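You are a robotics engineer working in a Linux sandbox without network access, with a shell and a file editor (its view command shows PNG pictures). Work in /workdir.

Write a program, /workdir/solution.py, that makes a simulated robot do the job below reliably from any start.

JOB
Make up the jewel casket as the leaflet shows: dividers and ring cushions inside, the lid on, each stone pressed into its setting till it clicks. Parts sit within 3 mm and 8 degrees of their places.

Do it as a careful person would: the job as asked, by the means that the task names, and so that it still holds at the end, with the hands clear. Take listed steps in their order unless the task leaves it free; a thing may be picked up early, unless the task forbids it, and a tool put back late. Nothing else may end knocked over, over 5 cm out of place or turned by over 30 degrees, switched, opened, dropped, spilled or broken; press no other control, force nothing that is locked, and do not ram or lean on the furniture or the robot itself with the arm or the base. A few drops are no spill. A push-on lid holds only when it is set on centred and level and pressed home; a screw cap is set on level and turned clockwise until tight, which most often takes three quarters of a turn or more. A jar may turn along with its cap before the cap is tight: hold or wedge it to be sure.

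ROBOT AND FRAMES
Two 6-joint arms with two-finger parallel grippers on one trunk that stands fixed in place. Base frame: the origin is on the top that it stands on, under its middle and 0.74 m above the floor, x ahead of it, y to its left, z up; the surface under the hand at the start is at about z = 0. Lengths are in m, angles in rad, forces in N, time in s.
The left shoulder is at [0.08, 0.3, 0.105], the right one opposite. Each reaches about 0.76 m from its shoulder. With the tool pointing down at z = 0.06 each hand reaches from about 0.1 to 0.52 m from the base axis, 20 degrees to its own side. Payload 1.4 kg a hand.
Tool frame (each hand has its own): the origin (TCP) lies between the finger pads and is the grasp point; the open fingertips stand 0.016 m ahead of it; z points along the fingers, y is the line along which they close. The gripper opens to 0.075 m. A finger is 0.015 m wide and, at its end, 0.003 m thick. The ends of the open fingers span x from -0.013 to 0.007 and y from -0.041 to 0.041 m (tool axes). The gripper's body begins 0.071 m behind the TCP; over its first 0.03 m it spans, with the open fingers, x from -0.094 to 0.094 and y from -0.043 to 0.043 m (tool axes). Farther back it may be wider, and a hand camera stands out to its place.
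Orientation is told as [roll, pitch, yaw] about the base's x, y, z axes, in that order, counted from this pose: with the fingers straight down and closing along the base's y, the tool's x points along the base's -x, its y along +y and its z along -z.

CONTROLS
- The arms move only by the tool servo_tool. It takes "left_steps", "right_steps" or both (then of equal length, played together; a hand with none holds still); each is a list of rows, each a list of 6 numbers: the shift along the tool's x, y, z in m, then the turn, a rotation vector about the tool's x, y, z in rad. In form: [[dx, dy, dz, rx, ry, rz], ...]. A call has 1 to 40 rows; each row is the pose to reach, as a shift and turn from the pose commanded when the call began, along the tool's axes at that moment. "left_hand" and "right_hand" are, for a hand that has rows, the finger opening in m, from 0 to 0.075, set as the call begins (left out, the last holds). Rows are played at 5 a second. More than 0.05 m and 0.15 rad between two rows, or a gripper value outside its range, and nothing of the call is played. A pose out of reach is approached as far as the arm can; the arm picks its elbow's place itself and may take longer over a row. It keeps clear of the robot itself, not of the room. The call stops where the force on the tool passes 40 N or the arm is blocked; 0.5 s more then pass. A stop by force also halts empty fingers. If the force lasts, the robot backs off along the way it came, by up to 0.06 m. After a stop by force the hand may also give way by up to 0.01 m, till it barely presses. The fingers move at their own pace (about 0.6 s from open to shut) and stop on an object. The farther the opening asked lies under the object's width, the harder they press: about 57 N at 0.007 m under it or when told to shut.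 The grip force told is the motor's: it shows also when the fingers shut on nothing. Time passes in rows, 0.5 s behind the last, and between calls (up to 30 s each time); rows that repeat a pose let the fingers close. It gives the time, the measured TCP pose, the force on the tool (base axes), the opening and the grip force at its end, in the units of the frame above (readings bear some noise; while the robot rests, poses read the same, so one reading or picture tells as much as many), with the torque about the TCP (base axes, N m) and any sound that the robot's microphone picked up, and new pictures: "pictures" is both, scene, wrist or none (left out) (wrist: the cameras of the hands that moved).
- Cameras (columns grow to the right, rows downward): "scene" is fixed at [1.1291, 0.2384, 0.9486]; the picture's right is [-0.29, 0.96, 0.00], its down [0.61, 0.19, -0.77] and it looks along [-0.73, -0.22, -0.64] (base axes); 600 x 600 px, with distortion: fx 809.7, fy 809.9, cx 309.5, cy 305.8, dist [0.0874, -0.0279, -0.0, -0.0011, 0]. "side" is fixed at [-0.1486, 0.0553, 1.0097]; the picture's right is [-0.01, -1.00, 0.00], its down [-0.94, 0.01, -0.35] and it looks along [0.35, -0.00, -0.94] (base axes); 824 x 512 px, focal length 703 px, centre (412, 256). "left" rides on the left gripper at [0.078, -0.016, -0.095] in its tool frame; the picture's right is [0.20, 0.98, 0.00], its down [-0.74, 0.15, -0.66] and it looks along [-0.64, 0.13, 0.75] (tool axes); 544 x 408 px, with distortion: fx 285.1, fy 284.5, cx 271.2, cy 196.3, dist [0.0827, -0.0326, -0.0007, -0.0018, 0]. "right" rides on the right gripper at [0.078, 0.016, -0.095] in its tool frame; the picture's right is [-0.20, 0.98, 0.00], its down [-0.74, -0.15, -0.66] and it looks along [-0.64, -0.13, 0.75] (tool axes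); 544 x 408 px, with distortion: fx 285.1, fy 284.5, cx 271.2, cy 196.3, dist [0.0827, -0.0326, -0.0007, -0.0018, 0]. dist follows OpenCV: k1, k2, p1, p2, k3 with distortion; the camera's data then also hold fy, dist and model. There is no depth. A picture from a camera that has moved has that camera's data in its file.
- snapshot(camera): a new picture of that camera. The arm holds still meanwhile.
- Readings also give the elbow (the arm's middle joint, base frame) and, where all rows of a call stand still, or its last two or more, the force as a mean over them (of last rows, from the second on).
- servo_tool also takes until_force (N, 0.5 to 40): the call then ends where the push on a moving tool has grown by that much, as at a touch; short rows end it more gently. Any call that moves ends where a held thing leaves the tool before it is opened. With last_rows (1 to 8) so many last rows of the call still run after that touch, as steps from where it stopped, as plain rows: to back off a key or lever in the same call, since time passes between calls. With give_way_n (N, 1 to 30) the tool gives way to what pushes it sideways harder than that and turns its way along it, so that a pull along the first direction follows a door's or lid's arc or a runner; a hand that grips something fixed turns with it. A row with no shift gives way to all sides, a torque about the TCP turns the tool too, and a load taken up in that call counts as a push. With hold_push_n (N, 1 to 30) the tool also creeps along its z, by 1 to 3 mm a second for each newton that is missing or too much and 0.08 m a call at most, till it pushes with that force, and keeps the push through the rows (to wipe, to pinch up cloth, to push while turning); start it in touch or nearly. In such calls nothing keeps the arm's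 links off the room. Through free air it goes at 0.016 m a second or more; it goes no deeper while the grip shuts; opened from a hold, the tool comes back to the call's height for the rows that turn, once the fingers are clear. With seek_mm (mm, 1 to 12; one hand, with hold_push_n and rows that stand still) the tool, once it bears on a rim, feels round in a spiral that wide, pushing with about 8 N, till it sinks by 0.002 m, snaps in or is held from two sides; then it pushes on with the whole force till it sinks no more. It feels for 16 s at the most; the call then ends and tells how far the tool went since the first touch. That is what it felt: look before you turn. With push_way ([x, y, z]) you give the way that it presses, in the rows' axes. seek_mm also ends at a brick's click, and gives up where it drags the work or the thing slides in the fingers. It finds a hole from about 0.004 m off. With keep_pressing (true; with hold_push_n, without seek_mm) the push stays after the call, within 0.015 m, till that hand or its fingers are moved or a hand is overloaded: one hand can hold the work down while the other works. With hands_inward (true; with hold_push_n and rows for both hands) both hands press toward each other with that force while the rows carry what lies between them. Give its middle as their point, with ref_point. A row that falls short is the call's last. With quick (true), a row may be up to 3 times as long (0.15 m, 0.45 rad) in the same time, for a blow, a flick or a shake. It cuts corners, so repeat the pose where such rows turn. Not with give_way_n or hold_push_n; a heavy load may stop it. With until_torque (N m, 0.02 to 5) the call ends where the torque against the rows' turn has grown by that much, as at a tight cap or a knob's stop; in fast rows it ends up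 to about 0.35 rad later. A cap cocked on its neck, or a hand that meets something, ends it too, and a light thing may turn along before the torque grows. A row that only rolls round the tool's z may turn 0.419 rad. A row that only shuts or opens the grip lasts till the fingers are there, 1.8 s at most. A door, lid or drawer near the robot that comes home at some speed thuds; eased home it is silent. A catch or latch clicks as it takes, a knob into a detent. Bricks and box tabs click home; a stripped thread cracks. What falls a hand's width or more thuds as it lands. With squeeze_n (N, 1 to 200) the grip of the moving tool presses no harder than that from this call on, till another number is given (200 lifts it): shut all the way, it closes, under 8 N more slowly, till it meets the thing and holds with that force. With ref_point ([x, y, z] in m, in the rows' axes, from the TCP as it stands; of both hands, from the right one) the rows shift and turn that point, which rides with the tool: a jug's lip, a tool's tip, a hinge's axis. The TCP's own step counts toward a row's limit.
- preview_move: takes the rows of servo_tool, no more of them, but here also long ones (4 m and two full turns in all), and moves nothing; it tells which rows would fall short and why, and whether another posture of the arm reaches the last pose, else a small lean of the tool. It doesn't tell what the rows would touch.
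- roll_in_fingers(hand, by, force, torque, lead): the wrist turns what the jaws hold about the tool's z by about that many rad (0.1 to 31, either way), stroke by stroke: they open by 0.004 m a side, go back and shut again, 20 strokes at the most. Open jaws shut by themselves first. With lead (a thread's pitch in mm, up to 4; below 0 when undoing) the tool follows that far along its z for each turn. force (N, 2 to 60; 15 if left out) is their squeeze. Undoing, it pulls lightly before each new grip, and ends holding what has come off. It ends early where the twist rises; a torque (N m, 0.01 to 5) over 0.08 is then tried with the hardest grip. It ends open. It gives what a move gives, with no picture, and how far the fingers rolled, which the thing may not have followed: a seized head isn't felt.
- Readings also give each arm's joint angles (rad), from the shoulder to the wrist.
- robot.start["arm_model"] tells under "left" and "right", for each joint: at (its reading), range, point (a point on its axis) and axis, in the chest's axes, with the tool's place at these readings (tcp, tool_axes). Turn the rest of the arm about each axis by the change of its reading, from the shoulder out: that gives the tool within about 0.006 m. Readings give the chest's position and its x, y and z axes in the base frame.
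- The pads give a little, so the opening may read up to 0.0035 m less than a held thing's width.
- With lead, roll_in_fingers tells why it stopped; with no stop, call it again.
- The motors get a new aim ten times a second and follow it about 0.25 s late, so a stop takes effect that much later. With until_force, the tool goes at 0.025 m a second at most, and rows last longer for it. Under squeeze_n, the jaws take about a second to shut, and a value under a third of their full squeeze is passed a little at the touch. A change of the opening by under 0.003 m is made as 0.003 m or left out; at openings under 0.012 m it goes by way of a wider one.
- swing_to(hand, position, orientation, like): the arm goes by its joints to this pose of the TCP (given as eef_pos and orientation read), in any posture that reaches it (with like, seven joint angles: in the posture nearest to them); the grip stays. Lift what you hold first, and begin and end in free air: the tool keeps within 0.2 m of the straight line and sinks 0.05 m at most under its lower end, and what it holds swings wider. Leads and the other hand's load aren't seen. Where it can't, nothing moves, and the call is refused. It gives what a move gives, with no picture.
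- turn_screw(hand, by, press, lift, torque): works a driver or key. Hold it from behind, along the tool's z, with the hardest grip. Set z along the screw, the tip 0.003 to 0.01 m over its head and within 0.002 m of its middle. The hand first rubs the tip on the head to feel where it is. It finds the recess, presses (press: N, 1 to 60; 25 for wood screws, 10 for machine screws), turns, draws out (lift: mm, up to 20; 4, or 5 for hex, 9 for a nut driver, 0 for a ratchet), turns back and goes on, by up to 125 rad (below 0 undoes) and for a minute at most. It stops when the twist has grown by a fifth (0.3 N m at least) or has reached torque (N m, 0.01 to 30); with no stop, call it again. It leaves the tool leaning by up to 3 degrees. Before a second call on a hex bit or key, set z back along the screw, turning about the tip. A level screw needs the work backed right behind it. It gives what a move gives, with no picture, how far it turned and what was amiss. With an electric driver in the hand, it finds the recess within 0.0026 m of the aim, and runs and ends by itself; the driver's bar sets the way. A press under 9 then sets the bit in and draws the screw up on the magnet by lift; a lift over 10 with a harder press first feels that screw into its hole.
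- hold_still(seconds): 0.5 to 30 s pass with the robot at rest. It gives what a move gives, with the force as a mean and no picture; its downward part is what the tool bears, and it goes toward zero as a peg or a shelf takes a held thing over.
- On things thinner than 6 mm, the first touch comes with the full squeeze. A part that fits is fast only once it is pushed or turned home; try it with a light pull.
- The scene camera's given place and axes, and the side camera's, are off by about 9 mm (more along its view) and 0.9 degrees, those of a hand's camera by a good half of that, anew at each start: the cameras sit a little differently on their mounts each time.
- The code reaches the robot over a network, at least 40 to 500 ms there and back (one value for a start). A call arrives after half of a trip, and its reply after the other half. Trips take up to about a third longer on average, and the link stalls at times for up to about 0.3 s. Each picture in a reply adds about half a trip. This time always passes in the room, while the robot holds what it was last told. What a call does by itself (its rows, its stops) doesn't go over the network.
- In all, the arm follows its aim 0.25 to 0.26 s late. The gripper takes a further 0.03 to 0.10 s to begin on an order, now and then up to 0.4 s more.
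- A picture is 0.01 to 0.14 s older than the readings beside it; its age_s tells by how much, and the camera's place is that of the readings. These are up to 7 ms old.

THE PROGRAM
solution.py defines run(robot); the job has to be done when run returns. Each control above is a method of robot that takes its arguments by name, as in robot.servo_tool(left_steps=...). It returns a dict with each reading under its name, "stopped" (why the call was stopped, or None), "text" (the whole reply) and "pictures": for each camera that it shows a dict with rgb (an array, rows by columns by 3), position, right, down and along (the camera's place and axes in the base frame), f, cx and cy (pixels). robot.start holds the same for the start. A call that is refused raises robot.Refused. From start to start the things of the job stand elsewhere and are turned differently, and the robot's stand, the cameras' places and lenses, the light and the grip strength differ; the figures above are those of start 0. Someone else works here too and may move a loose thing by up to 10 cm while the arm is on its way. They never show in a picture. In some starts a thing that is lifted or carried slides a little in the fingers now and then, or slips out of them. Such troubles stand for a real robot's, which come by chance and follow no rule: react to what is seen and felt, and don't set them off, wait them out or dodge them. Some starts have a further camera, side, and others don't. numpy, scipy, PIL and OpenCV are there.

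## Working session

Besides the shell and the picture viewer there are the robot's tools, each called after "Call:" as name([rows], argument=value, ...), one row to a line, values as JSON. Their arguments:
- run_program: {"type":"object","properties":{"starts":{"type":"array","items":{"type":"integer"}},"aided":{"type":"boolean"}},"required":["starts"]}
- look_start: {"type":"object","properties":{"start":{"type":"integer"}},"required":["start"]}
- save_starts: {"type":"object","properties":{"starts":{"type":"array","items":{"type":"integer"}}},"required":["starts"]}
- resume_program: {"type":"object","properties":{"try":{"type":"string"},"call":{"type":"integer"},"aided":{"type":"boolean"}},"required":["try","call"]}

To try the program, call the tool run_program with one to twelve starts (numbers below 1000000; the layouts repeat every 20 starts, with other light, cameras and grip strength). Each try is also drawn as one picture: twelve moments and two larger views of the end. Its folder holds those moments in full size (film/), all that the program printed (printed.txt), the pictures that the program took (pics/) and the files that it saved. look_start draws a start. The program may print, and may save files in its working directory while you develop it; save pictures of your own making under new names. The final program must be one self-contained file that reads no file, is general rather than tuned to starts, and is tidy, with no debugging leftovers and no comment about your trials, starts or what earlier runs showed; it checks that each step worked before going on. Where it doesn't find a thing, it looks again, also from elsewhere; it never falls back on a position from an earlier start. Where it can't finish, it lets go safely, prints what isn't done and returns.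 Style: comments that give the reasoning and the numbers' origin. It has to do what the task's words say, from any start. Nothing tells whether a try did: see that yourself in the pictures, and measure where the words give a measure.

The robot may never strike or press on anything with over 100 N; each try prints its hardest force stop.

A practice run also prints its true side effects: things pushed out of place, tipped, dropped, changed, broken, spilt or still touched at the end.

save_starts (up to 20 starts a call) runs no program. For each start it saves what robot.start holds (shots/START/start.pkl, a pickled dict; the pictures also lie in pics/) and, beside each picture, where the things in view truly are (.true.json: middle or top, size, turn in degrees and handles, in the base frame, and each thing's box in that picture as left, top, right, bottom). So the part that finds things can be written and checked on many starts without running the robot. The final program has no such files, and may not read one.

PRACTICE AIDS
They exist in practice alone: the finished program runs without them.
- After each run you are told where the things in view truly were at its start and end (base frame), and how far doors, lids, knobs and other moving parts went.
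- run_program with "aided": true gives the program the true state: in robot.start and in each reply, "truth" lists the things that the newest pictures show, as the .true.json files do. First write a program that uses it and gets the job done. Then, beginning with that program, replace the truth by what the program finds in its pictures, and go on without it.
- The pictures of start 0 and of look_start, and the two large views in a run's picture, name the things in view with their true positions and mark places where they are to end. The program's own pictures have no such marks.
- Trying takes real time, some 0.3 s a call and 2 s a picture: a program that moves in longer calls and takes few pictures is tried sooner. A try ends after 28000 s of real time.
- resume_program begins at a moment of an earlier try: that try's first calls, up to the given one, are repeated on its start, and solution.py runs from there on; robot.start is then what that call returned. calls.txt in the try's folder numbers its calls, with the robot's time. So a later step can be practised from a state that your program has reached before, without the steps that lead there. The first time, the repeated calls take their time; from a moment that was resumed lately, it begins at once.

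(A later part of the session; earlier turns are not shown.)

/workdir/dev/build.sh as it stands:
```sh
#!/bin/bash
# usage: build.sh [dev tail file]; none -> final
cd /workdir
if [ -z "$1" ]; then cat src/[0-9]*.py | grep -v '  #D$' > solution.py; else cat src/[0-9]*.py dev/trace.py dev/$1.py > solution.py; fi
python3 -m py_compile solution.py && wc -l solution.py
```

```bash
cd /workdir && cat src/50_parts.py
```

```text
# ---------------------------------------------------------------- the parts of the kit
# A part's own frame has its origin in the middle of its foot, and x along its length.

BEZEL_TOP, KNOB_TOP = 11.8, 29.8  # mm over the lid's foot
SETTING_DEPTH = 2.8  # mm from the top of a bezel down to the foot of its stone

# The tool's pose in the part's frame, the width between the pads, whether the part has to be set
# down and taken anew before it can go in, and how much worse it is than the ideal grip.
Grip = collections.namedtuple('Grip', 'pose width rough fault')


def grip(point, depth, width, azimuth=0, lean=0, roll=0, rough=False, fault=0.0):
    """A grip whose fingertips reach some depth past a point (mm and degrees). Leaning turns the
    hand about the line along which it closes, so the pads still lie flat; rolling does not."""
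    turned = (pose(np.multiply(point, MM), UP * azimuth * DEG) @ pose(turn=(0, lean * DEG, 0))
              @ pose(turn=(roll * DEG, 0, 0)))
    return Grip(turned @ tool_pose(UP * (FINGERTIP - depth * MM)), width * MM, rough or roll != 0,
                fault + abs(lean) / 60 + abs(roll) / 30 + 0.3 * rough)


def stone_grips(corners, turns):
    """Upright, the tips end 5.7 mm over the stone's foot: on its girdle, yet above the setting.
    From the side or from below they only have to get past its middle. Only a grip across the
    flats is exact; the others serve to get a stone out of a tight place or on to its foot."""
    grips = []
    for azimuth in range(0, 360 // turns, 15):
        width = round(np.ptp(apply(flat(0, 0, 0, -azimuth * DEG), corners)[:, 1]) / MM)
        square = azimuth % 90 == 0
        grips += [grip((0, 0, 7), 3.5, 14, azimuth, roll=roll) for roll in (-90, 90)]  # foot to top
        for lean in range(-180, 180, 6 if square else 18):
            above = abs(lean) < 45
            # Rolled any further, a pad would slide off the dome.
            rolls = (6, 12) if above else (12, 22) if lean % 18 == 0 else ()
            grips += [grip((0, 0, 7), depth, width, azimuth, lean, roll, azimuth != 0,
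                           0.1 * (not above and depth < 2) + 0.3 * (not square))
                      for depth in ([max(1.3 - abs(lean) / 10, 0.4)] if above else [1.3, 3.5])
                      for roll in [0] + [side * roll for roll in rolls for side in (-1, 1) if square]]
    return grips


def cushion_grips():
    """End to end, by the upper half: the fingers then stay above the dividers."""
    return [grip((0, 0, 11), 0, across, azimuth, lean, roll, azimuth == 0)
            for azimuth, across in ((90, 39), (0, 36)) for lean in range(-180, 180, 6)
            for roll in (0, -10, 10, -20, 20, -30, 30)]


def divider_grips(ideal):
    """Deep, so that the divider does not pivot, and beside its middle, where the other one
    crosses. The ideal place is given along the tool's x, which points toward the camera.
    One that has fallen over is taken by its edges, with the tips 1 mm over its lowest corner."""
    places = (-22, -12, 12, 22)
    return ([grip((x, 0, 22), 14, 3, lean=lean, fault=abs(x - ideal) / 60)
             for x in places for lean in range(-24, 25, 6)]
            + [grip((x, 0, 11), 11 * abs(np.sin(slope * DEG)) + 0.4, 22, lean, roll=face + slope,
                    fault=abs(lean) / 60 + abs(slope) / 100 - abs(face + slope) / 30)
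               for x in places for lean in (-30, -15, 0, 15, 30) for face in (-90, 90)
               for slope in range(-42, 43, 3)])


def by_edges(part):
    """Whether a part is a divider that is held with its edges on the pads."""
    return part.kind in DIVIDERS and abs(part.hold[1, 2]) > 0.5


def knob_grips():
    return [grip((0, 0, 22), 4.5, 21, azimuth, lean)
            for azimuth in range(0, 180, 15) for lean in range(-18, 19, 6)]


class Kind:
    """A kind of part. Its seats are (x, y, z, yaw) in mm and degrees, in the frame of the casket or
    of the lid. It looks the same after 1 / turns of a full turn. The last stretch of its way in,
    the lead, has to be straight down. Tilted by one of the rests, it can lie on a level top."""

    def __init__(self, name, corners, seats, turns, grips, lead, rests=(0,), marks=None,
                 squeeze=200):
        self.name, self.corners, self.grips = name, corners, grips
        self.marks, self.squeeze = marks, squeeze
        self.seats = [flat(x * MM, y * MM, z * MM, yaw * DEG) for x, y, z, yaw in seats]
        self.turns = flat(0, 0, 0, np.arange(turns) * 2 * np.pi / turns)
        self.lead, self.rests = lead * MM, np.array(rests) * DEG
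        self.size = corners.max(0)  # half length, half width and height
        self.middle = UP * self.size[2] / 2
        self.radius = np.median(length(corners - self.middle))
        self.round = turns > 4

    def outline(self, margin):
        """Its half sizes from above with a margin, in mm, as a box takes them."""
        a, b = self.size[:2] / MM + margin
        return a, None if self.round else b


def divider(name, half, seats, ideal):
    corners = block(-half, half, -1.5, 1.5, 0, 22)
    return Kind(name, corners, seats, 2, divider_grips(ideal), 33, marks=[Solid(corners, 'divider')])


def stone(name, corners, settings, turns, top=BEZEL_TOP):
    """It can lie on its foot, its girdle, the slope of its dome and its very top."""
    return Kind(name, corners, [(x, y, top - SETTING_DEPTH, 0) for x, y in settings], turns,
                stone_grips(corners, turns), 6, (0, 90, 135, 180))


def bezel(shape, middle, top=BEZEL_TOP):
    return Solid(stack((shape + middle, top - 3.3), (shape + middle, top)), 'gold')


CORNER_SETTINGS = list(itertools.product((-50, 50), (-29, 29)))
OVAL_SETTINGS, SQUARE_SETTINGS = [(0, -30), (0, 30)], [(-36, 0), (36, 0)]
BEZELS = ([bezel(oval(8.6, 8.6), middle) for middle in CORNER_SETTINGS]
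          + [bezel(oval(12.56, 8.6), middle) for middle in OVAL_SETTINGS]
          + [bezel(cut_square(8.63, 2.4), middle) for middle in SQUARE_SETTINGS]
          + [bezel(oval(9.5, 9.5), (0, 0), KNOB_TOP)])

LONG_DIVIDER = divider('long divider', 63.5, [(0, 0, 16, 90)], -12)
SHORT_DIVIDER = divider('short divider', 41.5, [(0, -22, 16, 0), (0, 22, 16, 0)], 12)
CUSHION = Kind('cushion', rounded_block(19.2, 17.55, 19.6, 4.1),
               [(-20.2, 0, 16, 90), (20.2, 0, 16, 90)], 2, cushion_grips(), 22, (0, 90, 180),
               squeeze=20)  # narrows the foam by 4 mm, which eases it between the dividers
LID = Kind('lid', np.vstack([block(-68, 68, -46.65, 46.65, 0, 8.5), BEZELS[-1].corners]),
           [(0, 0, 40, 90)], 2, knob_grips(), 10, marks=BEZELS)
TURQUOISE = stone('turquoise', cabochon(6.85, 6.85), CORNER_SETTINGS, 48)
CARNELIAN = stone('carnelian', cabochon(11, 6.9), OVAL_SETTINGS, 2)
LAPIS = stone('lapis', stack((cut_square(7.08, 1.85), 0), (cut_square(7.08, 1.85), 8.8),
                             (cut_square(3.1, 0.8), 14)), SQUARE_SETTINGS, 4)
AMETHYST = stone('amethyst', cabochon(7.95, 7.95), [(0, 0)], 48, top=KNOB_TOP)
DIVIDERS = [LONG_DIVIDER, SHORT_DIVIDER]
STONES = [TURQUOISE, CARNELIAN, LAPIS, AMETHYST]
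KIT = DIVIDERS + [CUSHION, LID] + STONES  # in the leaflet's order


class Part:
    """One part, and where it is believed to be."""

    def __init__(self, kind, place, whole=True):
        self.kind, self.place = kind, place
        self.whole = whole  # whether all of it was in view when it was spotted
        self.hold = None  # its pose in the tool frame, while a hand has it
        self.seat = None  # its number among the kind's seats, once it is fitted
        self.misses = 0  # the views in a row that should have shown it and did not
        self.seen_from = np.inf  # the distance of the view that placed it
        self.sure = True  # which way up it lies
        self.perched = False  # whether it was left on a seat that it did not go into
        self.doubts = 0.0  # whether it is real: 1 for each time that it could not be taken

    @property
    def middle(self):
        return apply(self.place, self.kind.middle)

    @property
    def corners(self):
        return apply(self.place, self.kind.corners)

    def obstacles(self, doubt=2):
        """Loose parts count as 2 mm larger, since some have only been seen from afar."""
        margin = doubt if self.seat is None else 0.5
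        outline = self.kind.outline(margin)
        if self.kind is LID:
            return [box(self.place, *outline, 0, BEZEL_TOP), box(self.place, 11, None, 0, KNOB_TOP)]
        return [box(self.place, *outline, 0, self.kind.size[2] / MM + margin)]

    def share_in_sight(self, view, obstacles):
        """How much of it a view has to show, if it is still there."""
        points = self.middle + (self.corners - self.middle)[::1 + len(self.kind.corners) // 20] * 0.8
        shown = view.shows(view.project(points), 8) & (length(points - view.eye) < 0.3)
        for obstacle in obstacles:
            if shown.any() and obstacle.top > self.middle[2]:
                shown &= ~obstacle.hides(points, view.eye)
        return shown.mean()


class Panel(Part):
    """The lid or a divider: flat parts, which are found by the edges of their marks."""

    def _fit(self, views, guess, covariance, reaches):
        fit = Fit(views, self.kind.marks, guess, covariance, reaches, slack=0.4 * MM)
        fit.place = pose(fit.shifts[-1]) @ fit.place  # as the last view has it
        return fit

    def _upright_fit(self, views, height, reaches):
        return self._fit(views, level(self.place, height),
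                         spread((4 * MM, 4 * MM, 0.3 * MM), np.array([0.2, 0.2, 4]) * DEG), reaches)

    def locate(self, views, floors, neighbours=(), reaches=(8, 5, 3, 2, 2)):
        """Fits its pose to some views, as standing on a floor unless they clearly say otherwise.
        Gives whether it was found."""
        height = min((floor.top for floor in floors), key=lambda top: abs(top - self.place[2, 3]))
        fit = self._upright_fit(views, height, reaches)
        if fit.quality < 0.55:
            free = self._fit(views, self.place, spread(4 * MM, 5 * DEG), reaches)
            fit = free if free.quality > fit.quality + 0.15 else fit
        if len(views) > 1: note('    locate', None, None, kind=self.kind.name, tilt=round(tilt_of(fit.place) / DEG, 1), n=fit.count, share=round(fit.share, 2), q=round(fit.quality, 2))  #D
        if fit.count > 25 and fit.share > 0.45:
            self.place = fit.place
            return True
        return False

    def follow(self, view, floors):
        """Whether a view shows it. Only views about as near as the best so far move it."""
        distance, before = length(self.middle - view.eye), self.place
        if distance > 0.33 or not self.locate([view], floors):
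            return False
        if distance > 1.2 * self.seen_from:
            self.place = before
        self.seen_from = min(self.seen_from, distance)
        return True

    def confirm(self, view, floors):
        """Whether what was spotted in a view is truly such a part."""
        self.seen_from = length(self.middle - view.eye)
        return self.locate([view], floors, reaches=(14, 10, 7, 5, 3, 2, 2))

    def in_hand(self, view, tool):
        """Its pose in the tool frame as a view shows it, or None. The pads fix all but the
        slide and the pivot between them; the lid's round knob can also spin and tip."""
        turn = (3, 5, 3) if self.kind is LID else (10, 5, 1) if by_edges(self) else (0.3, 3, 0.15)
        axes = np.kron(np.eye(2), self.hold[:3, :3])  # from its own axes to the tool's
        covariance = axes.T @ spread(np.array([2, 0.3, 2]) * MM, np.array(turn) * DEG) @ axes
        fit = self._fit([view], tool @ self.hold, covariance, (12, 8, 5, 3, 2, 2))
        note('    in hand', None, None, n=fit.count, share=round(fit.share, 2), q=round(fit.quality, 2))  #D
        return inverse(tool) @ fit.place if fit.count > 20 and fit.share > 0.4 else None


class FallenDivider(Panel):
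    """A divider that has left its clips. It may stand, lie or lean, on anything."""

    def _notch(self, view):
        """How much darker a view shows it where its notches should be than along the other edge.
        The long divider has two in its upper half, and a short one has one in its lower half."""
        face = np.sign((view.eye - self.middle) @ self.place[:, 1][:3]) * 1.5
        places, height = ((-22, 22), 16.5) if self.kind is LONG_DIVIDER else ((0,), 5.5)
        x, z = np.meshgrid(np.arange(-7, 7.1, 0.5), np.arange(-3, 3.1), indexing='ij')
        darker = 0.0
        for along, (middle, sign) in itertools.product(places, ((height, 1), (22 - height, -1))):
            pixels = view.project(apply(self.place, np.stack(
                [along + x, np.full_like(x, face), middle + z], -1) * MM))
            if view.shows(pixels).all():
                reds = view.sample(pixels)[..., 0].mean(1)
                darker += sign * (1 - reds[8:-8].min() / np.median(reds))
        return darker * abs(unit(view.eye - self.middle) @ self.place[:3, 1])

    def locate(self, views, floors, neighbours=(), reaches=None):
        """Fits its pose from several rolls about its length. The notches tell which edge is up."""
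        fits = [self._fit(views, self.place @ pose(self.kind.middle, (roll * DEG, 0, 0))
                          @ pose(-self.kind.middle), spread(8 * MM, np.array([20, 10, 10]) * DEG),
                          (14, 10, 7, 5, 3, 2, 2)) for roll in range(0, 180, 30)]
        fit = max(fits, key=lambda fit: fit.quality)
        note('    fallen', None, None, views=len(views), tilt=round(tilt_of(fit.place) / DEG), n=fit.count, share=round(fit.share, 2), q=[round(f.quality, 2) for f in fits])  #D
        if fit.count < 25 or fit.share < 0.45:
            return False
        self.place = fit.place
        darker = sum(self._notch(view) for view in views)
        if darker < 0:
            self.place = self.place @ pose(2 * self.kind.middle, (np.pi, 0, 0))
        self.sure = abs(darker) > 0.15
        note('    notch', None, None, darker=round(darker, 2), part=self)  #D
        return True


class Lump(Part):
    """A stone or a cushion, found by its colour. It may lie any way up."""

    def blob_in(self, view):
        size = self.kind.radius / length(self.middle - view.eye)
        blobs = [blob for blob in find_blobs(view, self.kind.name)
                 if blob.miss(self.middle) < self.kind.size[0] + 5 * MM
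                 and (blob.vivid or 0.7 < blob.radius / size < 1.3)]
        return min(blobs, key=lambda blob: blob.miss(self.middle), default=None)

    def follow(self, view, floors):
        """Whether a view shows it. Only steep views about as near as the best so far move it."""
        blob, distance = self.blob_in(view), length(self.middle - view.eye)
        if (blob and blob.ray[2] < -0.7 and distance < 1.2 * self.seen_from
                and blob.before(floors, self.middle).whole > 0.8
                and blob.radius * distance < 1.35 * self.kind.radius):  # else two have merged
            self.place = pose(blob.at_height(self.middle[2]) - self.middle) @ self.place
            self.seen_from = min(self.seen_from, distance)
        return blob is not None

    confirm = follow

    def _guesses(self, middles, tilts):
        """Poses with these middles and tilts, tipped every way over each of its sides."""
        spins = [0] if self.kind.round else range(0, 360 // len(self.kind.turns), 90)
        return [pose(middle, UP * azimuth * DEG) @ pose(turn=(0, tilt, 0))
                @ pose(-self.kind.middle, UP * spin * DEG)
                for middle in middles for tilt in tilts for spin in spins
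                for azimuth in (range(0, 360, 45) if 0 < tilt < np.pi else [0, 30, 60])]

    def _unlikeliness(self, places, floors, neighbours):
        """What poses cost beyond their fit. Any pose but the upright one is charged 12, about what
        it gains on the outlines by having more freedom. A pose is charged 45 more if it would fall:
        it has to lie at rest on the floor under its middle, or else lean on something."""
        kind = self.kind
        skin = apply(places, np.vstack([kind.corners * (scale, scale, 1) for scale in (1, 0.5, 0)]))
        lowest, tilts = skin[..., 2].min(1), tilt_of(places)
        below = apply(places, kind.middle) * (1, 1, 0) + np.outer(lowest, UP)
        borne = np.any([(np.abs(floor.top - lowest) < 2 * MM) & (floor.distance(below) < 2 * MM)
                        for floor in floors], 0)
        steady = np.abs(tilts[:, None] - kind.rests).min(1) < 5 * DEG
        gaps = np.min([np.where(thing.top > lowest + 3 * MM, thing.distance(skin).min(1), np.inf)
                       for thing in floors + neighbours
                       if thing.distance(self.middle) < 3 * kind.radius or thing is floors[0]], 0)
        possible = (borne & steady | (gaps < 2.5 * MM) & (tilts > 5 * DEG)) & (gaps > -4 * MM)
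        if self.perched:  # it may stand cocked in the bezel, which then hides the edge of its foot
            possible = steady | (tilts < 35 * DEG)
        return 12 * (tilts > DEG) + 45 * ~possible + 20 * (kind is CUSHION) * (tilts > 60 * DEG)

    def _bare_foot(self, place, blob):
        """Whether the foot, in this pose, faces the eye and is evenly shaded there, as a flat face
        is. An outline hardly tells the top from the foot."""
        if unit(place[:3, 3] - blob.eye) @ place[:3, 2] < 0.35:
            return False
        rings = np.vstack([oval(*self.kind.size[:2] * scale, 12) for scale in (0.2, 0.45, 0.7)])
        shades = blob.view.sample(blob.view.project(apply(place, np.c_[rings, np.zeros(36)]))[None])
        return shades.sum(2).std() < 0.08 * shades.sum(2).mean()

    def locate(self, views, floors, neighbours):
        """Fits its pose to some close views, starting from every way it might lie. Gives whether
        it was found; it is sure if no pose with another side up fits nearly as well."""
        kind, blobs = self.kind, [self.blob_in(view) for view in views]
        if blobs[-1] is None:
            return False
        middle = crossing([blob for blob in blobs if blob], self.middle)
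        blobs = [blob.before(floors + neighbours, middle) for blob in blobs if blob]
        if blobs[-1].whole < 0.25:
            return False
        blobs = [blob for blob in blobs if blob.whole >= 0.25]
        heights = np.unique([floor.top for floor in floors if floor.distance(middle) < 4 * kind.radius]
                            + [0])
        middles = [middle] if len(blobs) > 1 else [blobs[0].at_height(height + kind.middle[2])
                                                   for height in heights]
        at_rest = kind.rests, spread(5 * MM, (0.002, 0.002, 0.5))  # may only turn about the upright
        leaning = np.array([30, 140]) * DEG, spread(5 * MM, 0.4)
        fits = [fit_blobs(kind.corners, blobs, self._guesses(middles, tilts), covariance, heights)
                for tilts, covariance in (at_rest, leaning)]
        places, costs = (np.concatenate(column) for column in zip(*fits))
        costs += self._unlikeliness(places, floors, neighbours)
        costs -= [15 * sum(self._bare_foot(place, blob) for blob in blobs) for place in places]
        place = places[costs.argmin()]
        rival = costs[places[:, :3, 2] @ place[:3, 2] < np.cos(25 * DEG)].min()
        note('    locate', None, None, kind=self.kind.name, planes=[len(b.normals) for b in blobs], cost=round(costs.min()), margin=round(rival - costs.min()), tilt=round(tilt_of(place) / DEG))  #D
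        if costs.min() > 3 * sum(len(blob.normals) for blob in blobs) + 20:
            return False
        if kind.round and tilt_of(place) > 5 * DEG:  # lets its y, where the pads go, lie level
            place = place @ flat(0, 0, 0, np.arctan2(place[2, 1], place[2, 0]))
        self.place, self.sure = place, rival > costs.min() + 15
        return True


# ---------------------------------------------------------------- spotting parts in a view

def spot_lumps(view, kind, floors):
    """A part for each plump patch that has the kind's colour, and its size if it rests on a floor."""
    for blob in find_blobs(view, kind.name):
        if not blob.vivid or blob.whole < 0.6 or blob.fill < 0.75 or blob.ray[2] > -0.3:
            continue
        found = []
        for floor in floors:
            middle = blob.at_height(floor.top + kind.middle[2])
            radius = blob.radius * length(middle - view.eye)
            if (floor.distance(middle - kind.middle) < kind.size[1]
                    and all(other.distance(middle) > 0 and not other.hides(middle, view.eye)
                            for other in floors)):
                found.append((abs(np.log(radius / kind.radius)), middle))
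        error, middle = min(found, key=lambda entry: entry[0], default=(np.inf, None))
        if error < 0.3 and length(middle - view.eye) < 0.4:
            view.spot = blob, error  #D
            yield Lump(kind, pose(middle - kind.middle))


def spot_dividers(view):
    """A part for each long, narrow piece of wood on the mat."""
    step = 1.5 * MM
    colours, valid, points = view.plan(MAT_TOP + 11 * MM, (0, 0), MAT_HALF + 0.02, step)
    behind = view.eye + (points - view.eye) * (view.eye[2] - MAT_TOP) / (view.eye[2] - points[..., 2:])
    wood = (valid & (redness(colours) > 0.15) & (blueness(colours) < -0.15)
            & (np.abs(behind[..., :2]) < MAT_HALF - 3 * MM).all(-1)
            & ~FRAME_BOX.hides(behind, view.eye, 3 * MM) & ~CASKET_BOX.hides(behind, view.eye, 3 * MM))
    labels = cv2.connectedComponents(wood.astype(np.uint8))[1]
    cut_off = labels[cv2.dilate((~valid).astype(np.uint8), np.ones((3, 3))) > 0]
    for label in np.flatnonzero(np.bincount(labels.ravel())[1:] > 80) + 1:
        cells = points[labels == label]
        axis = np.linalg.eigh(np.cov(cells.T))[1][:, -1]
        along, across = (cells - cells.mean(0)) @ axis, (cells - cells.mean(0)) @ np.cross(UP, axis)
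        # Seen aslant, a divider's height adds to its length.
        ray = cells.mean(0) - view.eye
        half = (np.ptp(along) - abs(ray @ axis / ray[2]) * 18 * MM) / 2
        middle = cells.mean(0) + axis * (along.max() + along.min()) / 2
        for kind in DIVIDERS:
            least = 12 * MM if label in cut_off else kind.size[0] - 8 * MM
            if least < half < kind.size[0] + 8 * MM and across.std() < min(15 * MM, along.std() / 2):
                yield Panel(kind, flat(*middle[:2], MAT_TOP, np.arctan2(axis[1], axis[0])),
                            label not in cut_off)


def spot_fallen_divider(view, kind):
    """A part for the place where the dividers' wood, which is redder than all other, lies most like
    a divider's face: on the mat or on the casket."""
    step, found = 2 * MM, []

    def pattern(yaw):
        x, y = np.abs(turned_grid(kind.size[0] + 16 * MM, step, yaw))
        face = (x < kind.size[0] - 2 * MM) & (y < 7 * MM)
        around = np.abs(corner_distance(x - kind.size[0], y - 11 * MM) - 8 * MM) < 4 * MM
        return (face / face.sum() - around / around.sum()).astype(np.float32)

    for height in (MAT_TOP + 4 * MM, 30 * MM, RIM_TOP):
        colours, valid, points = view.plan(height, (0, 0), MAT_HALF + 0.04, step)
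        wood = (np.abs(redness(colours) - 0.45) < 0.15) & (blueness(colours) < -0.1)
        score, cell, yaw = best_pattern_match(wood, valid, pattern, np.arange(0, 180, 6) * DEG)
        found.append((score, pose(points[cell], UP * yaw) @ pose(turn=(np.pi / 2, 0, 0))))
    score, place = max(found, key=lambda entry: entry[0])
    note('    spot', None, None, kind=kind.name, scores=[round(s, 2) for s, _ in found], at=place[:3, 3] * 1e3)  #D
    if score > 0.45:
        yield FallenDivider(kind, place @ pose(-kind.middle))


def spot_lid(view):
    """A part for the place where gold lies most like the lid's bezels."""
    step = 2.5 * MM
    colours, valid, points = view.plan(MAT_TOP + 7 * MM, view.eye, (0.3, 0.3), step)
    gold = np.clip((-blueness(colours) - 0.2 - np.abs(redness(colours) - 0.1)) / 0.2, 0, 1)

    def pattern(yaw):
        x, y = turned_grid(0.085, step, yaw)
        rings = np.any([np.hypot(x / MM - u, y / MM - v) < 9
                        for u, v in CORNER_SETTINGS + OVAL_SETTINGS + SQUARE_SETTINGS], 0)
        plate = (np.abs(x) < 62 * MM) & (np.abs(y) < 41 * MM) & (np.hypot(x, y) > 20 * MM) & ~rings
        return (rings / rings.sum() - plate / plate.sum()).astype(np.float32)

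    score, cell, yaw = best_pattern_match(gold, valid, pattern, np.arange(0, 180, 5) * DEG)
    if score > 0.15:
        yield Panel(LID, flat(*points[cell][:2], MAT_TOP - 4 * MM, yaw))
```

```bash
cd /workdir && cat src/40_arm.py
```

```text
# ---------------------------------------------------------------- moving an arm

WIDE_OPEN = 0.075
TRAVEL_HEIGHT = 0.115  # the fingertips then pass 2 cm over a stone on the knob of the closed lid
FREE_RADIUS = 0.165  # from the arm's first axis; nearer, a rolling hand may meet the shoulder
LIMIT_MARGIN = 0.025  # rad kept from a joint's end, so that small corrections remain possible
STIFFNESS = np.array([80, 80, 80, 10, 10, 10.0])  # N m per rad, from each joint's give under load
STEP = 2.5 * MM  # a little more than the joints' friction swallows
MOST_LAG = np.r_[3 * MM, 3 * MM, 2.5 * MM, np.full(3, 1.2 * DEG)]  # about 1.5 N and 0.2 N m
RUBBING_LAG = MOST_LAG * (3, 3, 1, 1, 1, 1)


class Trouble(Exception):
    """A step did not work out; the text says what was seen or felt."""


class Slip(Trouble):
    """The held part has left the fingers."""


def between(start, end, share):
    """The pose at this share of the straight way from one pose to another."""
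    return start @ from_twist(np.multiply.outer(share, to_twist(inverse(start) @ end)))


class Arm:
    """One arm with its hand and camera. Its poses are the true ones, in the bench frame."""

    def __init__(self, robot, side):
        self.robot, self.side = robot, side
        self.chain = Chain(robot.start['arm_model'][side], np.array(robot.start['chest position']))
        self.calibration = Calibration(self.chain)
        self.reply = robot.start
        self.angles = self._read_angles()
        self.aim = self.angles  # where the arm would be if nothing held it back
        self.thrust = np.zeros(6)  # the part of the aim that is meant as a push
        self.heard = ''
        self.fell_short = False
        self.load = None  # the part in the fingers
        self.load_gap = 0.0  # the opening at which they closed on it
        picture = robot.start['pictures'][side]
        axes = np.column_stack([picture[key] for key in ('right', 'down', 'along')])
        camera = pose(picture['position'], Rotation.from_matrix(axes).as_rotvec())
        self.mount = inverse(self.chain.forward(self.angles)[0]) @ camera
        self.stated_lens = self.mount[:3, 3]
        self.mount_doubt = spread(np.array([6, 5, 9]) * MM, 0.35 * DEG)
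        self.mount_views = []
        self.gain = np.ones(3)
        self.placed = False  # whether it knows where the bench is
        view = View(picture, self.gain)
        self._calibrate_mount(view)
        # The fingers serve as a grey card until the mat is found.
        view.camera = self.mount
        fingers = view.without([solid.corners for solid in finger_solids(self.gap)[:4]], 0).blocked
        self.gain = FINGER_COLOUR / np.median(view.rgb[cv2.erode(fingers, np.ones((5, 5))) > 0], axis=0)

    def _read_angles(self):
        """The joint angles behind the read pose, which has more digits than they have."""
        roll, pitch, yaw = self.reply[self.side + '_orientation']
        rough = np.array(self.reply[self.side + '_joint angles'])[JOINTS]
        read = tool_pose(self.reply[self.side + '_eef_pos'], yaw, pitch, roll)
        exact, found = self.chain.solve(read, rough)
        return exact if found else rough

    @property
    def tool(self):
        return self.calibration.tool(self.angles)

    @property
    def gap(self):
        return self.reply[self.side + '_finger_gap']

    @property
    def clicked(self):
        """Whether a stone has snapped into its setting, and has not popped out again since."""
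        return self.heard.rfind('snap') > self.heard.rfind('pop')

    @property
    def foot(self):
        """Where the arm's first axis stands."""
        return apply(self.calibration.ends()[0], self.chain.points[0]) * (1, 1, 0)

    def hand(self, gap=WIDE_OPEN):
        return np.vstack([hand_points(gap), HAND_CAMERA + self.mount[:3, 3]])

    # ------------------------------------------------------------ postures

    def reach(self, tools, gap=WIDE_OPEN):
        """Readings for some poses, the least that a joint can still turn there, and the room
        between the hand and either arm."""
        angles, margins = self.calibration.angles_for(tools)
        room = self.chain.apart(angles)
        near = (margins > 0) & (length((tools[:, :3, 3] - self.foot)[:, :2]) < 0.24)
        own = self.chain.room(angles[near], hand_points(gap), self.stated_lens)
        room[near] = np.minimum(room[near], own)
        return angles, margins, room

    def room_at(self, tool, gap):
        """How much nearer to its own base than a pose the robot would let the hand go, up to
        4 mm. Where the estimate leaves a doubt, the robot is asked. Its preview takes the present
        sag and opening of the hand, so it only tells from near by and with about that gap."""
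        outs = np.array([60, 50, 40, 30, 20, 12, 8, 4, 0, -4]) * MM
        if (length(tool[:3, 3] - self.tool[:3, 3]) > 0.12 or abs(self.gap - gap) > 0.013
                or self.reach(tool[None], gap)[2][0] > 0.016):
            return -outs[-1]
        outward = unit((tool[:3, 3] - self.foot) * (1, 1, 0))
        approach = pose(np.outer(outs, outward) + np.outer(np.maximum(1.7 * outs - 0.03, 0), UP)) @ tool
        stations = [self.posture(self._station(place)) for place in (self.tool, tool)]
        places = self.chain.forward(np.vstack([self.angles, np.linspace(*stations, 4),
                                               self.calibration.angles_for(approach)[0]]))[0]
        rows = to_twist(inverse(places[0]) @ places[1:])
        text = self.robot.preview_move(**{self.side + '_steps': rows.tolist()})['text']
        short = re.search(r'\(row (\d+):.*?short by ([\d.]+) m', text)
        note('      preview', None, None, az=round((yaw_of(tool @ pose(turn=(0, np.pi, 0))) / DEG) % 360), rp=np.round(Rotation.from_matrix(tool[:3, :3] @ TOOL_DOWN).as_euler('xyz', degrees=True)), short=short and short.groups())  #D
        if short is None:
            return -outs[-1]
        return (self.gap - gap) / 2 - outs[max(int(short[1]) - 5, 0)] - float(short[2])

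    def posture(self, target, margin=LIMIT_MARGIN):
        """Readings for a pose, or for the nearest with the same TCP. The wrist's pitch ends at
        88 degrees, so high or far away the fingers have to point outward."""
        axis = unit(np.cross(target[:3, 3] - self.foot, UP))
        leans = np.arange(0, 70, 2)[:, None] * DEG
        leaning = pose(target[:3, 3], axis * leans) @ pose(-target[:3, 3]) @ target
        angles, margins = self.calibration.angles_for(leaning)
        low, high = self.calibration.limits()
        angles[:, 5] = np.clip(angles[:, 5], low[5] + 0.03, high[5] - 0.03)
        usable = (margins != -1) & (self.calibration.margin(angles) > margin)
        if not usable.any():
            raise Trouble(f'the {self.side} arm cannot reach that far')
        return angles[usable.argmax()]

    def aim_at(self, point, distance, roll=0.0):
        """Readings that point the fingers at a point from this far, as upright as possible, or
        None. The camera's clearest view is of what lies that way."""
        outward = point - self.foot
        leans = np.arange(0, 55, 5)[:, None] * DEG
        tools = (pose(point, unit(np.cross(outward, UP)) * leans)
                 @ tool_pose(UP * distance, np.arctan2(outward[1], outward[0]) + roll))
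        angles, margins, room = self.reach(tools)
        usable = (margins > LIMIT_MARGIN) & (room > 0) & (tools[:, 2, 3] > TRAVEL_HEIGHT - 5 * MM)
        return angles[usable.argmax()] if usable.any() else None

    def _joint_steps(self, start, end, stride):
        """Even steps between two postures, short enough for servo_tool's 0.05 m and 0.15 rad."""
        probes = self.chain.forward(np.linspace(start, end, 9))[0]
        moves = to_twist(inverse(probes[:-1]) @ probes[1:])
        count = 8 * max(length(moves[:, :3]).max() / stride, length(moves[:, 3:]).max() / 0.13)
        return list(np.linspace(start, end, int(count) + 2)[1:])

    def _route(self, stations):
        """Readings that lead by the joints through some postures without sagging on the way."""
        path = [self.angles]
        for station in stations:
            for step in self._joint_steps(path[-1], station, 0.1):
                place = self.calibration.tool(step)
                sagging = TRAVEL_HEIGHT - 5 * MM - place[2, 3]
                lifted = self.posture(raised(place, sagging)) if sagging > 0 else step
                path += self._joint_steps(path[-1], lifted, 0.035)
        return path[1:]

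    # ------------------------------------------------------------ calls to the robot

    def _take_in(self, reply):
        self.reply, before = reply, self.angles
        self.angles = self._read_angles()
        self.calibration.travel(self.angles - before)
        self.heard += str(reply.get('heard') or '')
        emptied = 'left the tool' in str(reply['stopped'])  # may come a call after the gap shows it
        self.fell_short = emptied or any('out of reach' in key for key in reply)
        if reply['stopped'] or self.fell_short:  # the command then ends where the arm does
            self.aim, self.thrust = self.angles, np.zeros(6)
        if self.load is not None and (emptied or self.gap < self.load_gap / 2):
            self.unload()
            raise Slip('it slipped out of the fingers')
        if reply['stopped'] and not emptied:
            raise Trouble(f'the {self.side} arm was {reply["stopped"]}')

    def unload(self):
        """Notes that the fingers no longer hold their part, and gives it."""
        part, self.load = self.load, None
        part.place, part.hold = self.tool @ part.hold, None
        part.seen_from, part.perched = np.inf, False
        return part

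    def rest(self):
        self._take_in(self.robot.hold_still(seconds=0.5))

    def send(self, rows, gap=None, **options):
        """One call of servo_tool."""
        options[self.side + '_steps'] = np.asarray(rows, float).tolist()
        if gap is not None:
            options[self.side + '_hand'] = float(np.clip(gap, 0, WIDE_OPEN))
        self._take_in(self.robot.servo_tool(**options))

    def set_gap(self, gap, **options):
        """Moves the fingers and waits for them at rest, since the arm trembles during rows."""
        self.send(np.zeros((1, 6)), gap, **options)
        for _ in range(5):
            before = self.gap
            self.rest()
            note('      gap', None, None, want=round(gap * 1e3, 1), before=round(before * 1e3, 1), now=round(self.gap * 1e3, 1))  #D
            if abs(self.gap - before) < 0.3 * MM:
                break

    def _follow(self, path, **options):
        """Plays a list of joint readings. Rows count from the last command."""
        for first in range(0, len(path), 20):
            steps = np.array(path[first:first + 20])
            origin = inverse(self.chain.forward(self.aim)[0])
            self.aim = steps[-1]
            self.send(to_twist(origin @ self.chain.forward(steps)[0]), **options)
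            if self.fell_short:
                note('  short', None, None, text=self.reply['text'].split('arm can: ')[-1][:130])  #D
                break

    def _fly(self, path, **options):
        """In free air the rows are counted from the read pose, which cancels the sag so far."""
        self.aim, self.thrust = self.angles + self.thrust, np.zeros(6)
        self._follow(path, **options)

    # ------------------------------------------------------------ through free air

    def move(self, target, stride=0.015, **options):
        """Goes straight to a pose, with the fingers leaning where the reach requires it."""
        start, path = self.tool, [self.angles]
        count = int(length(target[:3, 3] - start[:3, 3]) / stride) + 1
        for place in between(start, target, np.arange(1, count) / count):
            with contextlib.suppress(Trouble):  # the joints' own way bridges such a stretch
                path += self._joint_steps(path[-1], self.posture(place, 0.003), 1.3 * stride)
        path += self._joint_steps(path[-1], self.posture(target, 0.003), 1.3 * stride)
        self._fly(path[1:], **options)

    def _station(self, place):
        """The nearest pose at which the hand can swing and roll freely."""
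        outward = (place[:3, 3] - self.foot) * (1, 1, 0)
        return pose(unit(outward) * max(FREE_RADIUS - length(outward), 0)
                    + UP * max(TRAVEL_HEIGHT - place[2, 3], 0)) @ place

    def rise(self):
        station = self._station(self.tool)
        shift = station[:3, 3] - self.tool[:3, 3]
        if length(shift[:2]) > 4 * MM and self.tool[2, 3] < 0.045:  # still among the parts
            self.move(raised(self.tool, 20 * MM))
        if length(shift) > 4 * MM:
            self.move(station, stride=0.02)
            if self.fell_short:  # the shoulder overhangs the hand
                self.move(pose(shift * (0.4, 0.4, 0)) @ self.tool)
                self.move(station, stride=0.02)

    def swing(self, angles, obstacles, **options):
        """Goes to a posture above all that lies on the bench. The joints' own way is an arc; if
        that comes near something tall, the hand goes by a point nearer to the shoulder."""
        self.rise()
        hand = self.hand()
        halfway = self.calibration.tool((self.angles + angles) / 2)
        inward = unit((self.foot - halfway[:3, 3]) * (1, 1, 0))
        routes = []
        for detour in (0, 0.04, 0.08, -0.05):
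            via = self._station(pose(inward * detour + UP * 0.02) @ halfway)
            with contextlib.suppress(Trouble):
                path = self._route([self.posture(via), angles] if detour else [angles])
                room = clearance(self.calibration.tool(np.array(path)), hand, obstacles)
                routes.append((room.min(), path))
                if room.min() > min(0.015, room[0], room[-1]) - MM:
                    break
        if not routes:
            raise Trouble(f'the {self.side} arm finds no way there')
        self._fly(max(routes, key=lambda route: route[0])[1], **options)

    def travel(self, target, obstacles, **options):
        """Goes to a pose from above."""
        self.swing(self.posture(self._station(target)), obstacles, **options)
        self.move(target, stride=0.02)

    # ------------------------------------------------------------ in and near touch

    def creep(self, target, force=0.0, most_lag=MOST_LAG):
        """A small, exact move that is safe in touch, with a downward push in N.

        Friction leaves the arm short of its aim, so that lag is added to the next aim; but only
        up to a limit, lest the push on whatever blocks the way add up. The push itself comes
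        from aiming each joint as far ahead as its stiffness needs for its share of the force.
        """
        slope = self.chain.jacobian(self.angles)[1]
        lag = np.clip(slope @ (self.aim - self.thrust - self.angles), -most_lag, most_lag)
        angles, margin = self.calibration.angles_for(target, self.angles)
        if margin < -0.03:
            raise Trouble(f'the {self.side} arm cannot reach that far')
        self.thrust = -force * slope[2] / STIFFNESS
        aim = angles + np.linalg.solve(slope, lag) + self.thrust
        self._follow(self._joint_steps(self.aim, aim, 0.012))

    def ease(self):
        """Takes every push back; else the hand would spring as soon as the fingers open."""
        path = self._joint_steps(self.aim, self.angles, 0.012)
        self.thrust = np.zeros(6)
        self._follow(path)

    def lower(self, target, feel=(), push=1.0):
        """Goes down to a pose in small steps. As no joint reverses on the way, the tool keeps
        within 0.3 mm of the line. Where it comes to bear on something, it adds the push (N), and
        then rubs toward each shift in feel until it sinks again. Gives the height that is left."""
        shifts, aside, stalls = iter(feel), np.zeros(3), 0
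        left = lowest = self.tool[2, 3] - target[2, 3]
        for _ in range(150):
            if left < 0.5 * MM or (stalls >= 2 and left < 1.2 * MM):
                break
            if stalls > 1 and stalls % 3 == 1:
                aside = next(shifts, None)
                if aside is None:
                    break
            step = np.clip(0.6 * left, MM, STEP)  # a joint that sticks jumps by two steps later
            self.creep(pose(aside + UP * max(left - step, 0)) @ target, push * (stalls >= 2),
                       RUBBING_LAG if stalls >= 4 else MOST_LAG)
            left = self.tool[2, 3] - target[2, 3]
            note('      lower', self, target, sunk=round((lowest - left) * 1e3, 1), aside=aside * 1e3)  #D
            stalls = 0 if lowest - left > step / 4 else stalls + 1
            lowest = min(lowest, left)
            if stalls == 0 and aside.any():
                aside = (self.tool[:3, 3] - target[:3, 3]) * (1, 1, 0)
        return left

    # ------------------------------------------------------------ the camera

    def _view(self, picture, tool, gap):
        view = View(picture, self.gain)
        view.camera = tool @ self.mount
        hand = [solid.corners for solid in finger_solids(gap)] + [HAND_FACE]
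        return view.without([apply(tool, corners) for corners in hand], 3)

    def picture(self):
        """A view from the hand's camera, posed as the calibration expects."""
        self.rest()
        picture = self.robot.snapshot(camera=self.side)['pictures'][self.side]
        self._calibrate_mount(View(picture, self.gain))
        return self._view(picture, self.tool, self.gap)

    def blank_view(self):
        """The geometry of a view with open fingers, in the tool frame, for planning."""
        return self._view(self.robot.start['pictures'][self.side], np.eye(4), WIDE_OPEN)

    def _calibrate_mount(self, view):
        """The camera sits up to 2 cm off its stated place; the empty fingers show where. That is
        too far for one search, so the first fit starts from all round. A few more views, at
        other openings, then fix the place to about 0.1 mm."""
        opening = round(self.gap, 2)
        if self.load is not None or self.gap < 0.015 or self.mount_views.count(opening) >= 2:
            return
        view.camera = self.mount

        def fit_from(guess, reaches):
            return Fit([view], finger_solids(self.gap), guess, self.mount_doubt, reaches,
                       hidden_on_fingers)

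        guess = np.eye(4)
        if not self.mount_views:
            shifts = np.array(list(itertools.product((-8, 0, 8), (-6, 0, 6), (-13, 0, 13)))) * MM
            guess = max((fit_from(pose(shift), (20, 10, 4)) for shift in shifts),
                        key=lambda fit: fit.quality).place
        fit = fit_from(guess, (5, 3, 2, 2))
        note('    mount', None, None, side=self.side, share=round(fit.share, 2), at=(inverse(fit.place) @ self.mount)[:3, 3] * 1e3)  #D
        if fit.share > 0.65:
            self.mount, self.mount_doubt = inverse(fit.place) @ self.mount, fit.covariance
            self.mount_views.append(opening)

    def balance_colours(self, view):
        """Scales the colour channels so that the mat always looks the same, whatever the light."""
        colours, valid, points = view.plan(MAT_TOP, (0, 0), MAT_HALF - 0.01, 4 * MM)
        valid &= (np.abs(points[..., :2]) > (0.065, 0.09)).any(-1) & is_mat(colours)
        if valid.sum() > 100:
            change = MAT_COLOUR / np.median(colours[valid], axis=0)
            self.gain = self.gain * change
            view.rgb *= change.astype(np.float32)
```

```bash
cd /workdir && bash dev/build.sh x12 && cat dev/trace.py | head -80 && cat dev/tr.sh
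```

```text
2891 solution.py


import pickle, traceback, time
np.set_printoptions(suppress=True,linewidth=250,precision=1,floatmode='fixed')
class Logged:
    def __init__(s,r): s.r=r; s.start=r.start; s.Refused=r.Refused; s.log=[('start',{},r.start,'')]; s.tag=''; s.truth=r.start.get('truth'); s.origin=None
    def __getattr__(s,n):
        def f(**k):
            o=getattr(s.r,n)(**k); s.log.append((n,k,o,s.tag))
            if o.get('pictures') and 'truth' in o: s.truth=o['truth']
            if o.get('stopped') or o.get('heard'): note('!!',None,None,stopped=o.get('stopped'),heard=o.get('heard'))
            return o
        return f
def note(tag,arm,target,**k):
    s='%4d %s'%(len(LOG.log)-1,tag)
    if arm is not None:
        t=arm.tool; s+=' %s d%s r%s'%(arm.side[0],(t[:3,3]-target[:3,3])*1e3,to_twist(t@inverse(target))[3:]/DEG)
        if tag.startswith('      '): s+=' F%s'%np.array(arm.reply[arm.side+'_ft_force'])
        else: s+=' at%s'%np.round(t[:3,3]*1e3).astype(int)
    p=k.pop('part',None)
    if p is not None:
        s+=' est%s y%.0f t%.0f'%(p.middle*1e3,yaw_of(p.place)/DEG,tilt_of(p.place)/DEG)
        T=[t for t in LOG.truth or [] if p.kind.name in t['name']]
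        if T and LOG.origin is not None:
            t=min(T,key=lambda t:length(t['centre']-LOG.origin-p.middle)); s+=' true%s y%.0f t%.0f'%(np.round((t['centre']-LOG.origin)*1e3).astype(int),t['yaw'],t['tilt'])
    TRACE.write(s+''.join(' %s=%s'%i for i in k.items())+'\n'); TRACE.flush()
_print=print
def print(*a):
    note('** '+' '.join(map(str,a)),None,None)
    if 'fitted' not in str(a[0]) or 'Stopped' in str(a[0]): _print(len(LOG.log)-1,*a)
_look=Bench.look
def _logged_look(s,arm):
    v=_look(s,arm); VIEWS[len(LOG.log)-1]=dict(side=arm.side,camera=v.camera,tool=arm.tool,gap=arm.gap,gain=arm.gain,parts=[(p.kind.name,p.place,p.hold,p.seat) for p in s.parts],casket=s.casket); return v
Bench.look=_logged_look
_run=run
def run(robot):
    global LOG,TRACE,VIEWS
    LOG=Logged(robot); t=time.process_time(); TRACE=open('trace.txt','w'); VIEWS={}
    L=[u for u in robot.start.get('truth') or [] if 'long' in u['name']]
    if L: LOG.origin=np.array(L[0]['centre'])+[.085,-.2,-.023]
    try: experiment(LOG)
    except Exception: _print(" | ".join(l.strip() for l in traceback.format_exc().splitlines() if l.startswith("  File") or not l.startswith(" "))[-330:])
    _print('calls',len(LOG.log),'pics',sum(len(l[2].get('pictures') or ()) for l in LOG.log),'cpu %.0f'%(time.process_time()-t))
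    import cv2
    for l in LOG.log:
        for h,p in (l[2].get('pictures') or {}).items(): p.pop('rgb',None) if h in('scene','side') else p.update(rgb=cv2.imencode('.png',p['rgb'])[1])
    pickle.dump((LOG.log,VIEWS,LOG.origin),open('log.pkl','wb'))
#!/bin/bash
# tr.sh RUN [from to] [level]: level 0 = steps only, 1 = + looks, 2 = everything
f=/workdir/runs/$1/trace.txt; a=${2:-0}; b=${3:-99999}; l=${4:-0}
awk -v a=$a -v b=$b -v l=$l '{n=$1+0; if(n<a||n>b) next; s=substr($0,6); match(s,/^ */); d=RLENGTH; if(l==0&&d>=4) next; if(l==1&&(d>=6||s~/track|casket lid/)) next; print}' $f | sed 's/  */ /g; s/\[ /[/g; s/ aside=\[0.0 0.0 0.0\]//; s/stopped=None //' | cut -c1-190
```

Call:
run_program(starts=[272], aided=true)

```text
start 272: the program ran to its end; ended at 1770 s after 1165 calls; force stops 0; side effects: none; picture: runs/056_start272/film.png
truly, at the start (base frame, m): long divider middle [0.23, 0.202, 0.023], turned -90.0 degrees; short divider middle [0.325, 0.137, 0.023], turned 0.0 degrees; short divider middle [0.325, 0.192, 0.023], turned 0.0 degrees; ring cushion middle [0.411, 0.336, 0.016], turned 56.0 degrees; ring cushion middle [0.302, 0.284, 0.022], turned -46.0 degrees; casket lid middle [0.377, -0.173, 0.027], turned -90.0 degrees; round turquoise stone middle [0.144, -0.224, 0.007], turned -4.0 degrees; round turquoise stone middle [0.158, -0.141, 0.007], turned -16.0 degrees; round turquoise stone middle [0.379, -0.285, 0.019], turned -91.0 degrees; round turquoise stone middle [0.309, -0.096, 0.019], turned 104.0 degrees; oval carnelian stone middle [0.16, -0.003, 0.007], turned -66.0 degrees; oval carnelian stone middle [0.39, -0.318, 0.012], turned 93.0 degrees; square lapis stone middle [0.217, -0.336, 0.007], turned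 -176.0 degrees; square lapis stone middle [0.308, -0.189, 0.019], turned 41.0 degrees; round amethyst stone middle [0.285, -0.334, 0.007], turned 90.0 degrees; casket body middle [0.315, 0.002, 0.029], turned -90.0 degrees
truly, at the end (base frame, m): long divider middle [0.315, 0.002, 0.027], turned -90.0 degrees; short divider middle [0.324, 0.122, 0.023], turned 0.0 degrees; short divider middle [0.314, 0.025, 0.027], turned 0.0 degrees; ring cushion middle [0.411, 0.336, 0.016], turned 56.0 degrees; ring cushion middle [0.302, 0.284, 0.022], turned -46.0 degrees; casket lid middle [0.377, -0.173, 0.027], turned -90.0 degrees; round turquoise stone middle [0.144, -0.224, 0.007], turned -4.0 degrees; round turquoise stone middle [0.158, -0.141, 0.007], turned -16.0 degrees; round turquoise stone middle [0.379, -0.285, 0.019], turned -91.0 degrees; round turquoise stone middle [0.309, -0.096, 0.019], turned 104.0 degrees; oval carnelian stone middle [0.16, -0.003, 0.007], turned -66.0 degrees; oval carnelian stone middle [0.39, -0.318, 0.012], turned 94.0 degrees; square lapis stone middle [0.217, -0.336, 0.007], turned -176.0 degrees; square lapis stone middle [0.308, -0.189, 0.019], turned 41.0 degrees; round amethyst stone middle [0.285, -0.334, 0.007], turned 90.0 degrees; casket body middle [0.315, 0.002, 0.029], turned -90.0 degrees
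64 drop long divider [ -9.0  57.0 133.0]
267 drop short divider [ 22.0 135.0  68.0]
298 short divider: the fingers closed on nothing
347 short divider: no sure grip was found
508 short divider: no sure grip was found
572 short divider: no sure grip was found
635 short divider: no sure grip was found
699 short divider: no sure grip was found
763 short divider: no sure grip was found
826 short divider: no sure grip was found
890 short divider: no sure grip was found
953 short divider: no sure grip was found
1017 short divider: no sure grip was found
1080 short divider: no sure grip was found
1108 short divider: it is no longer where it was
1161 short divider: no sure grip was found
1161 Stopped, because the short divider could not be fitted. Not fitted: 1 x short divider, 2 x cushion, 1 x lid, 4 x turquoise, 2 x carnelian, 2 x lapis, 1 x amethyst.
calls 1166 pics 222 cpu 297
```

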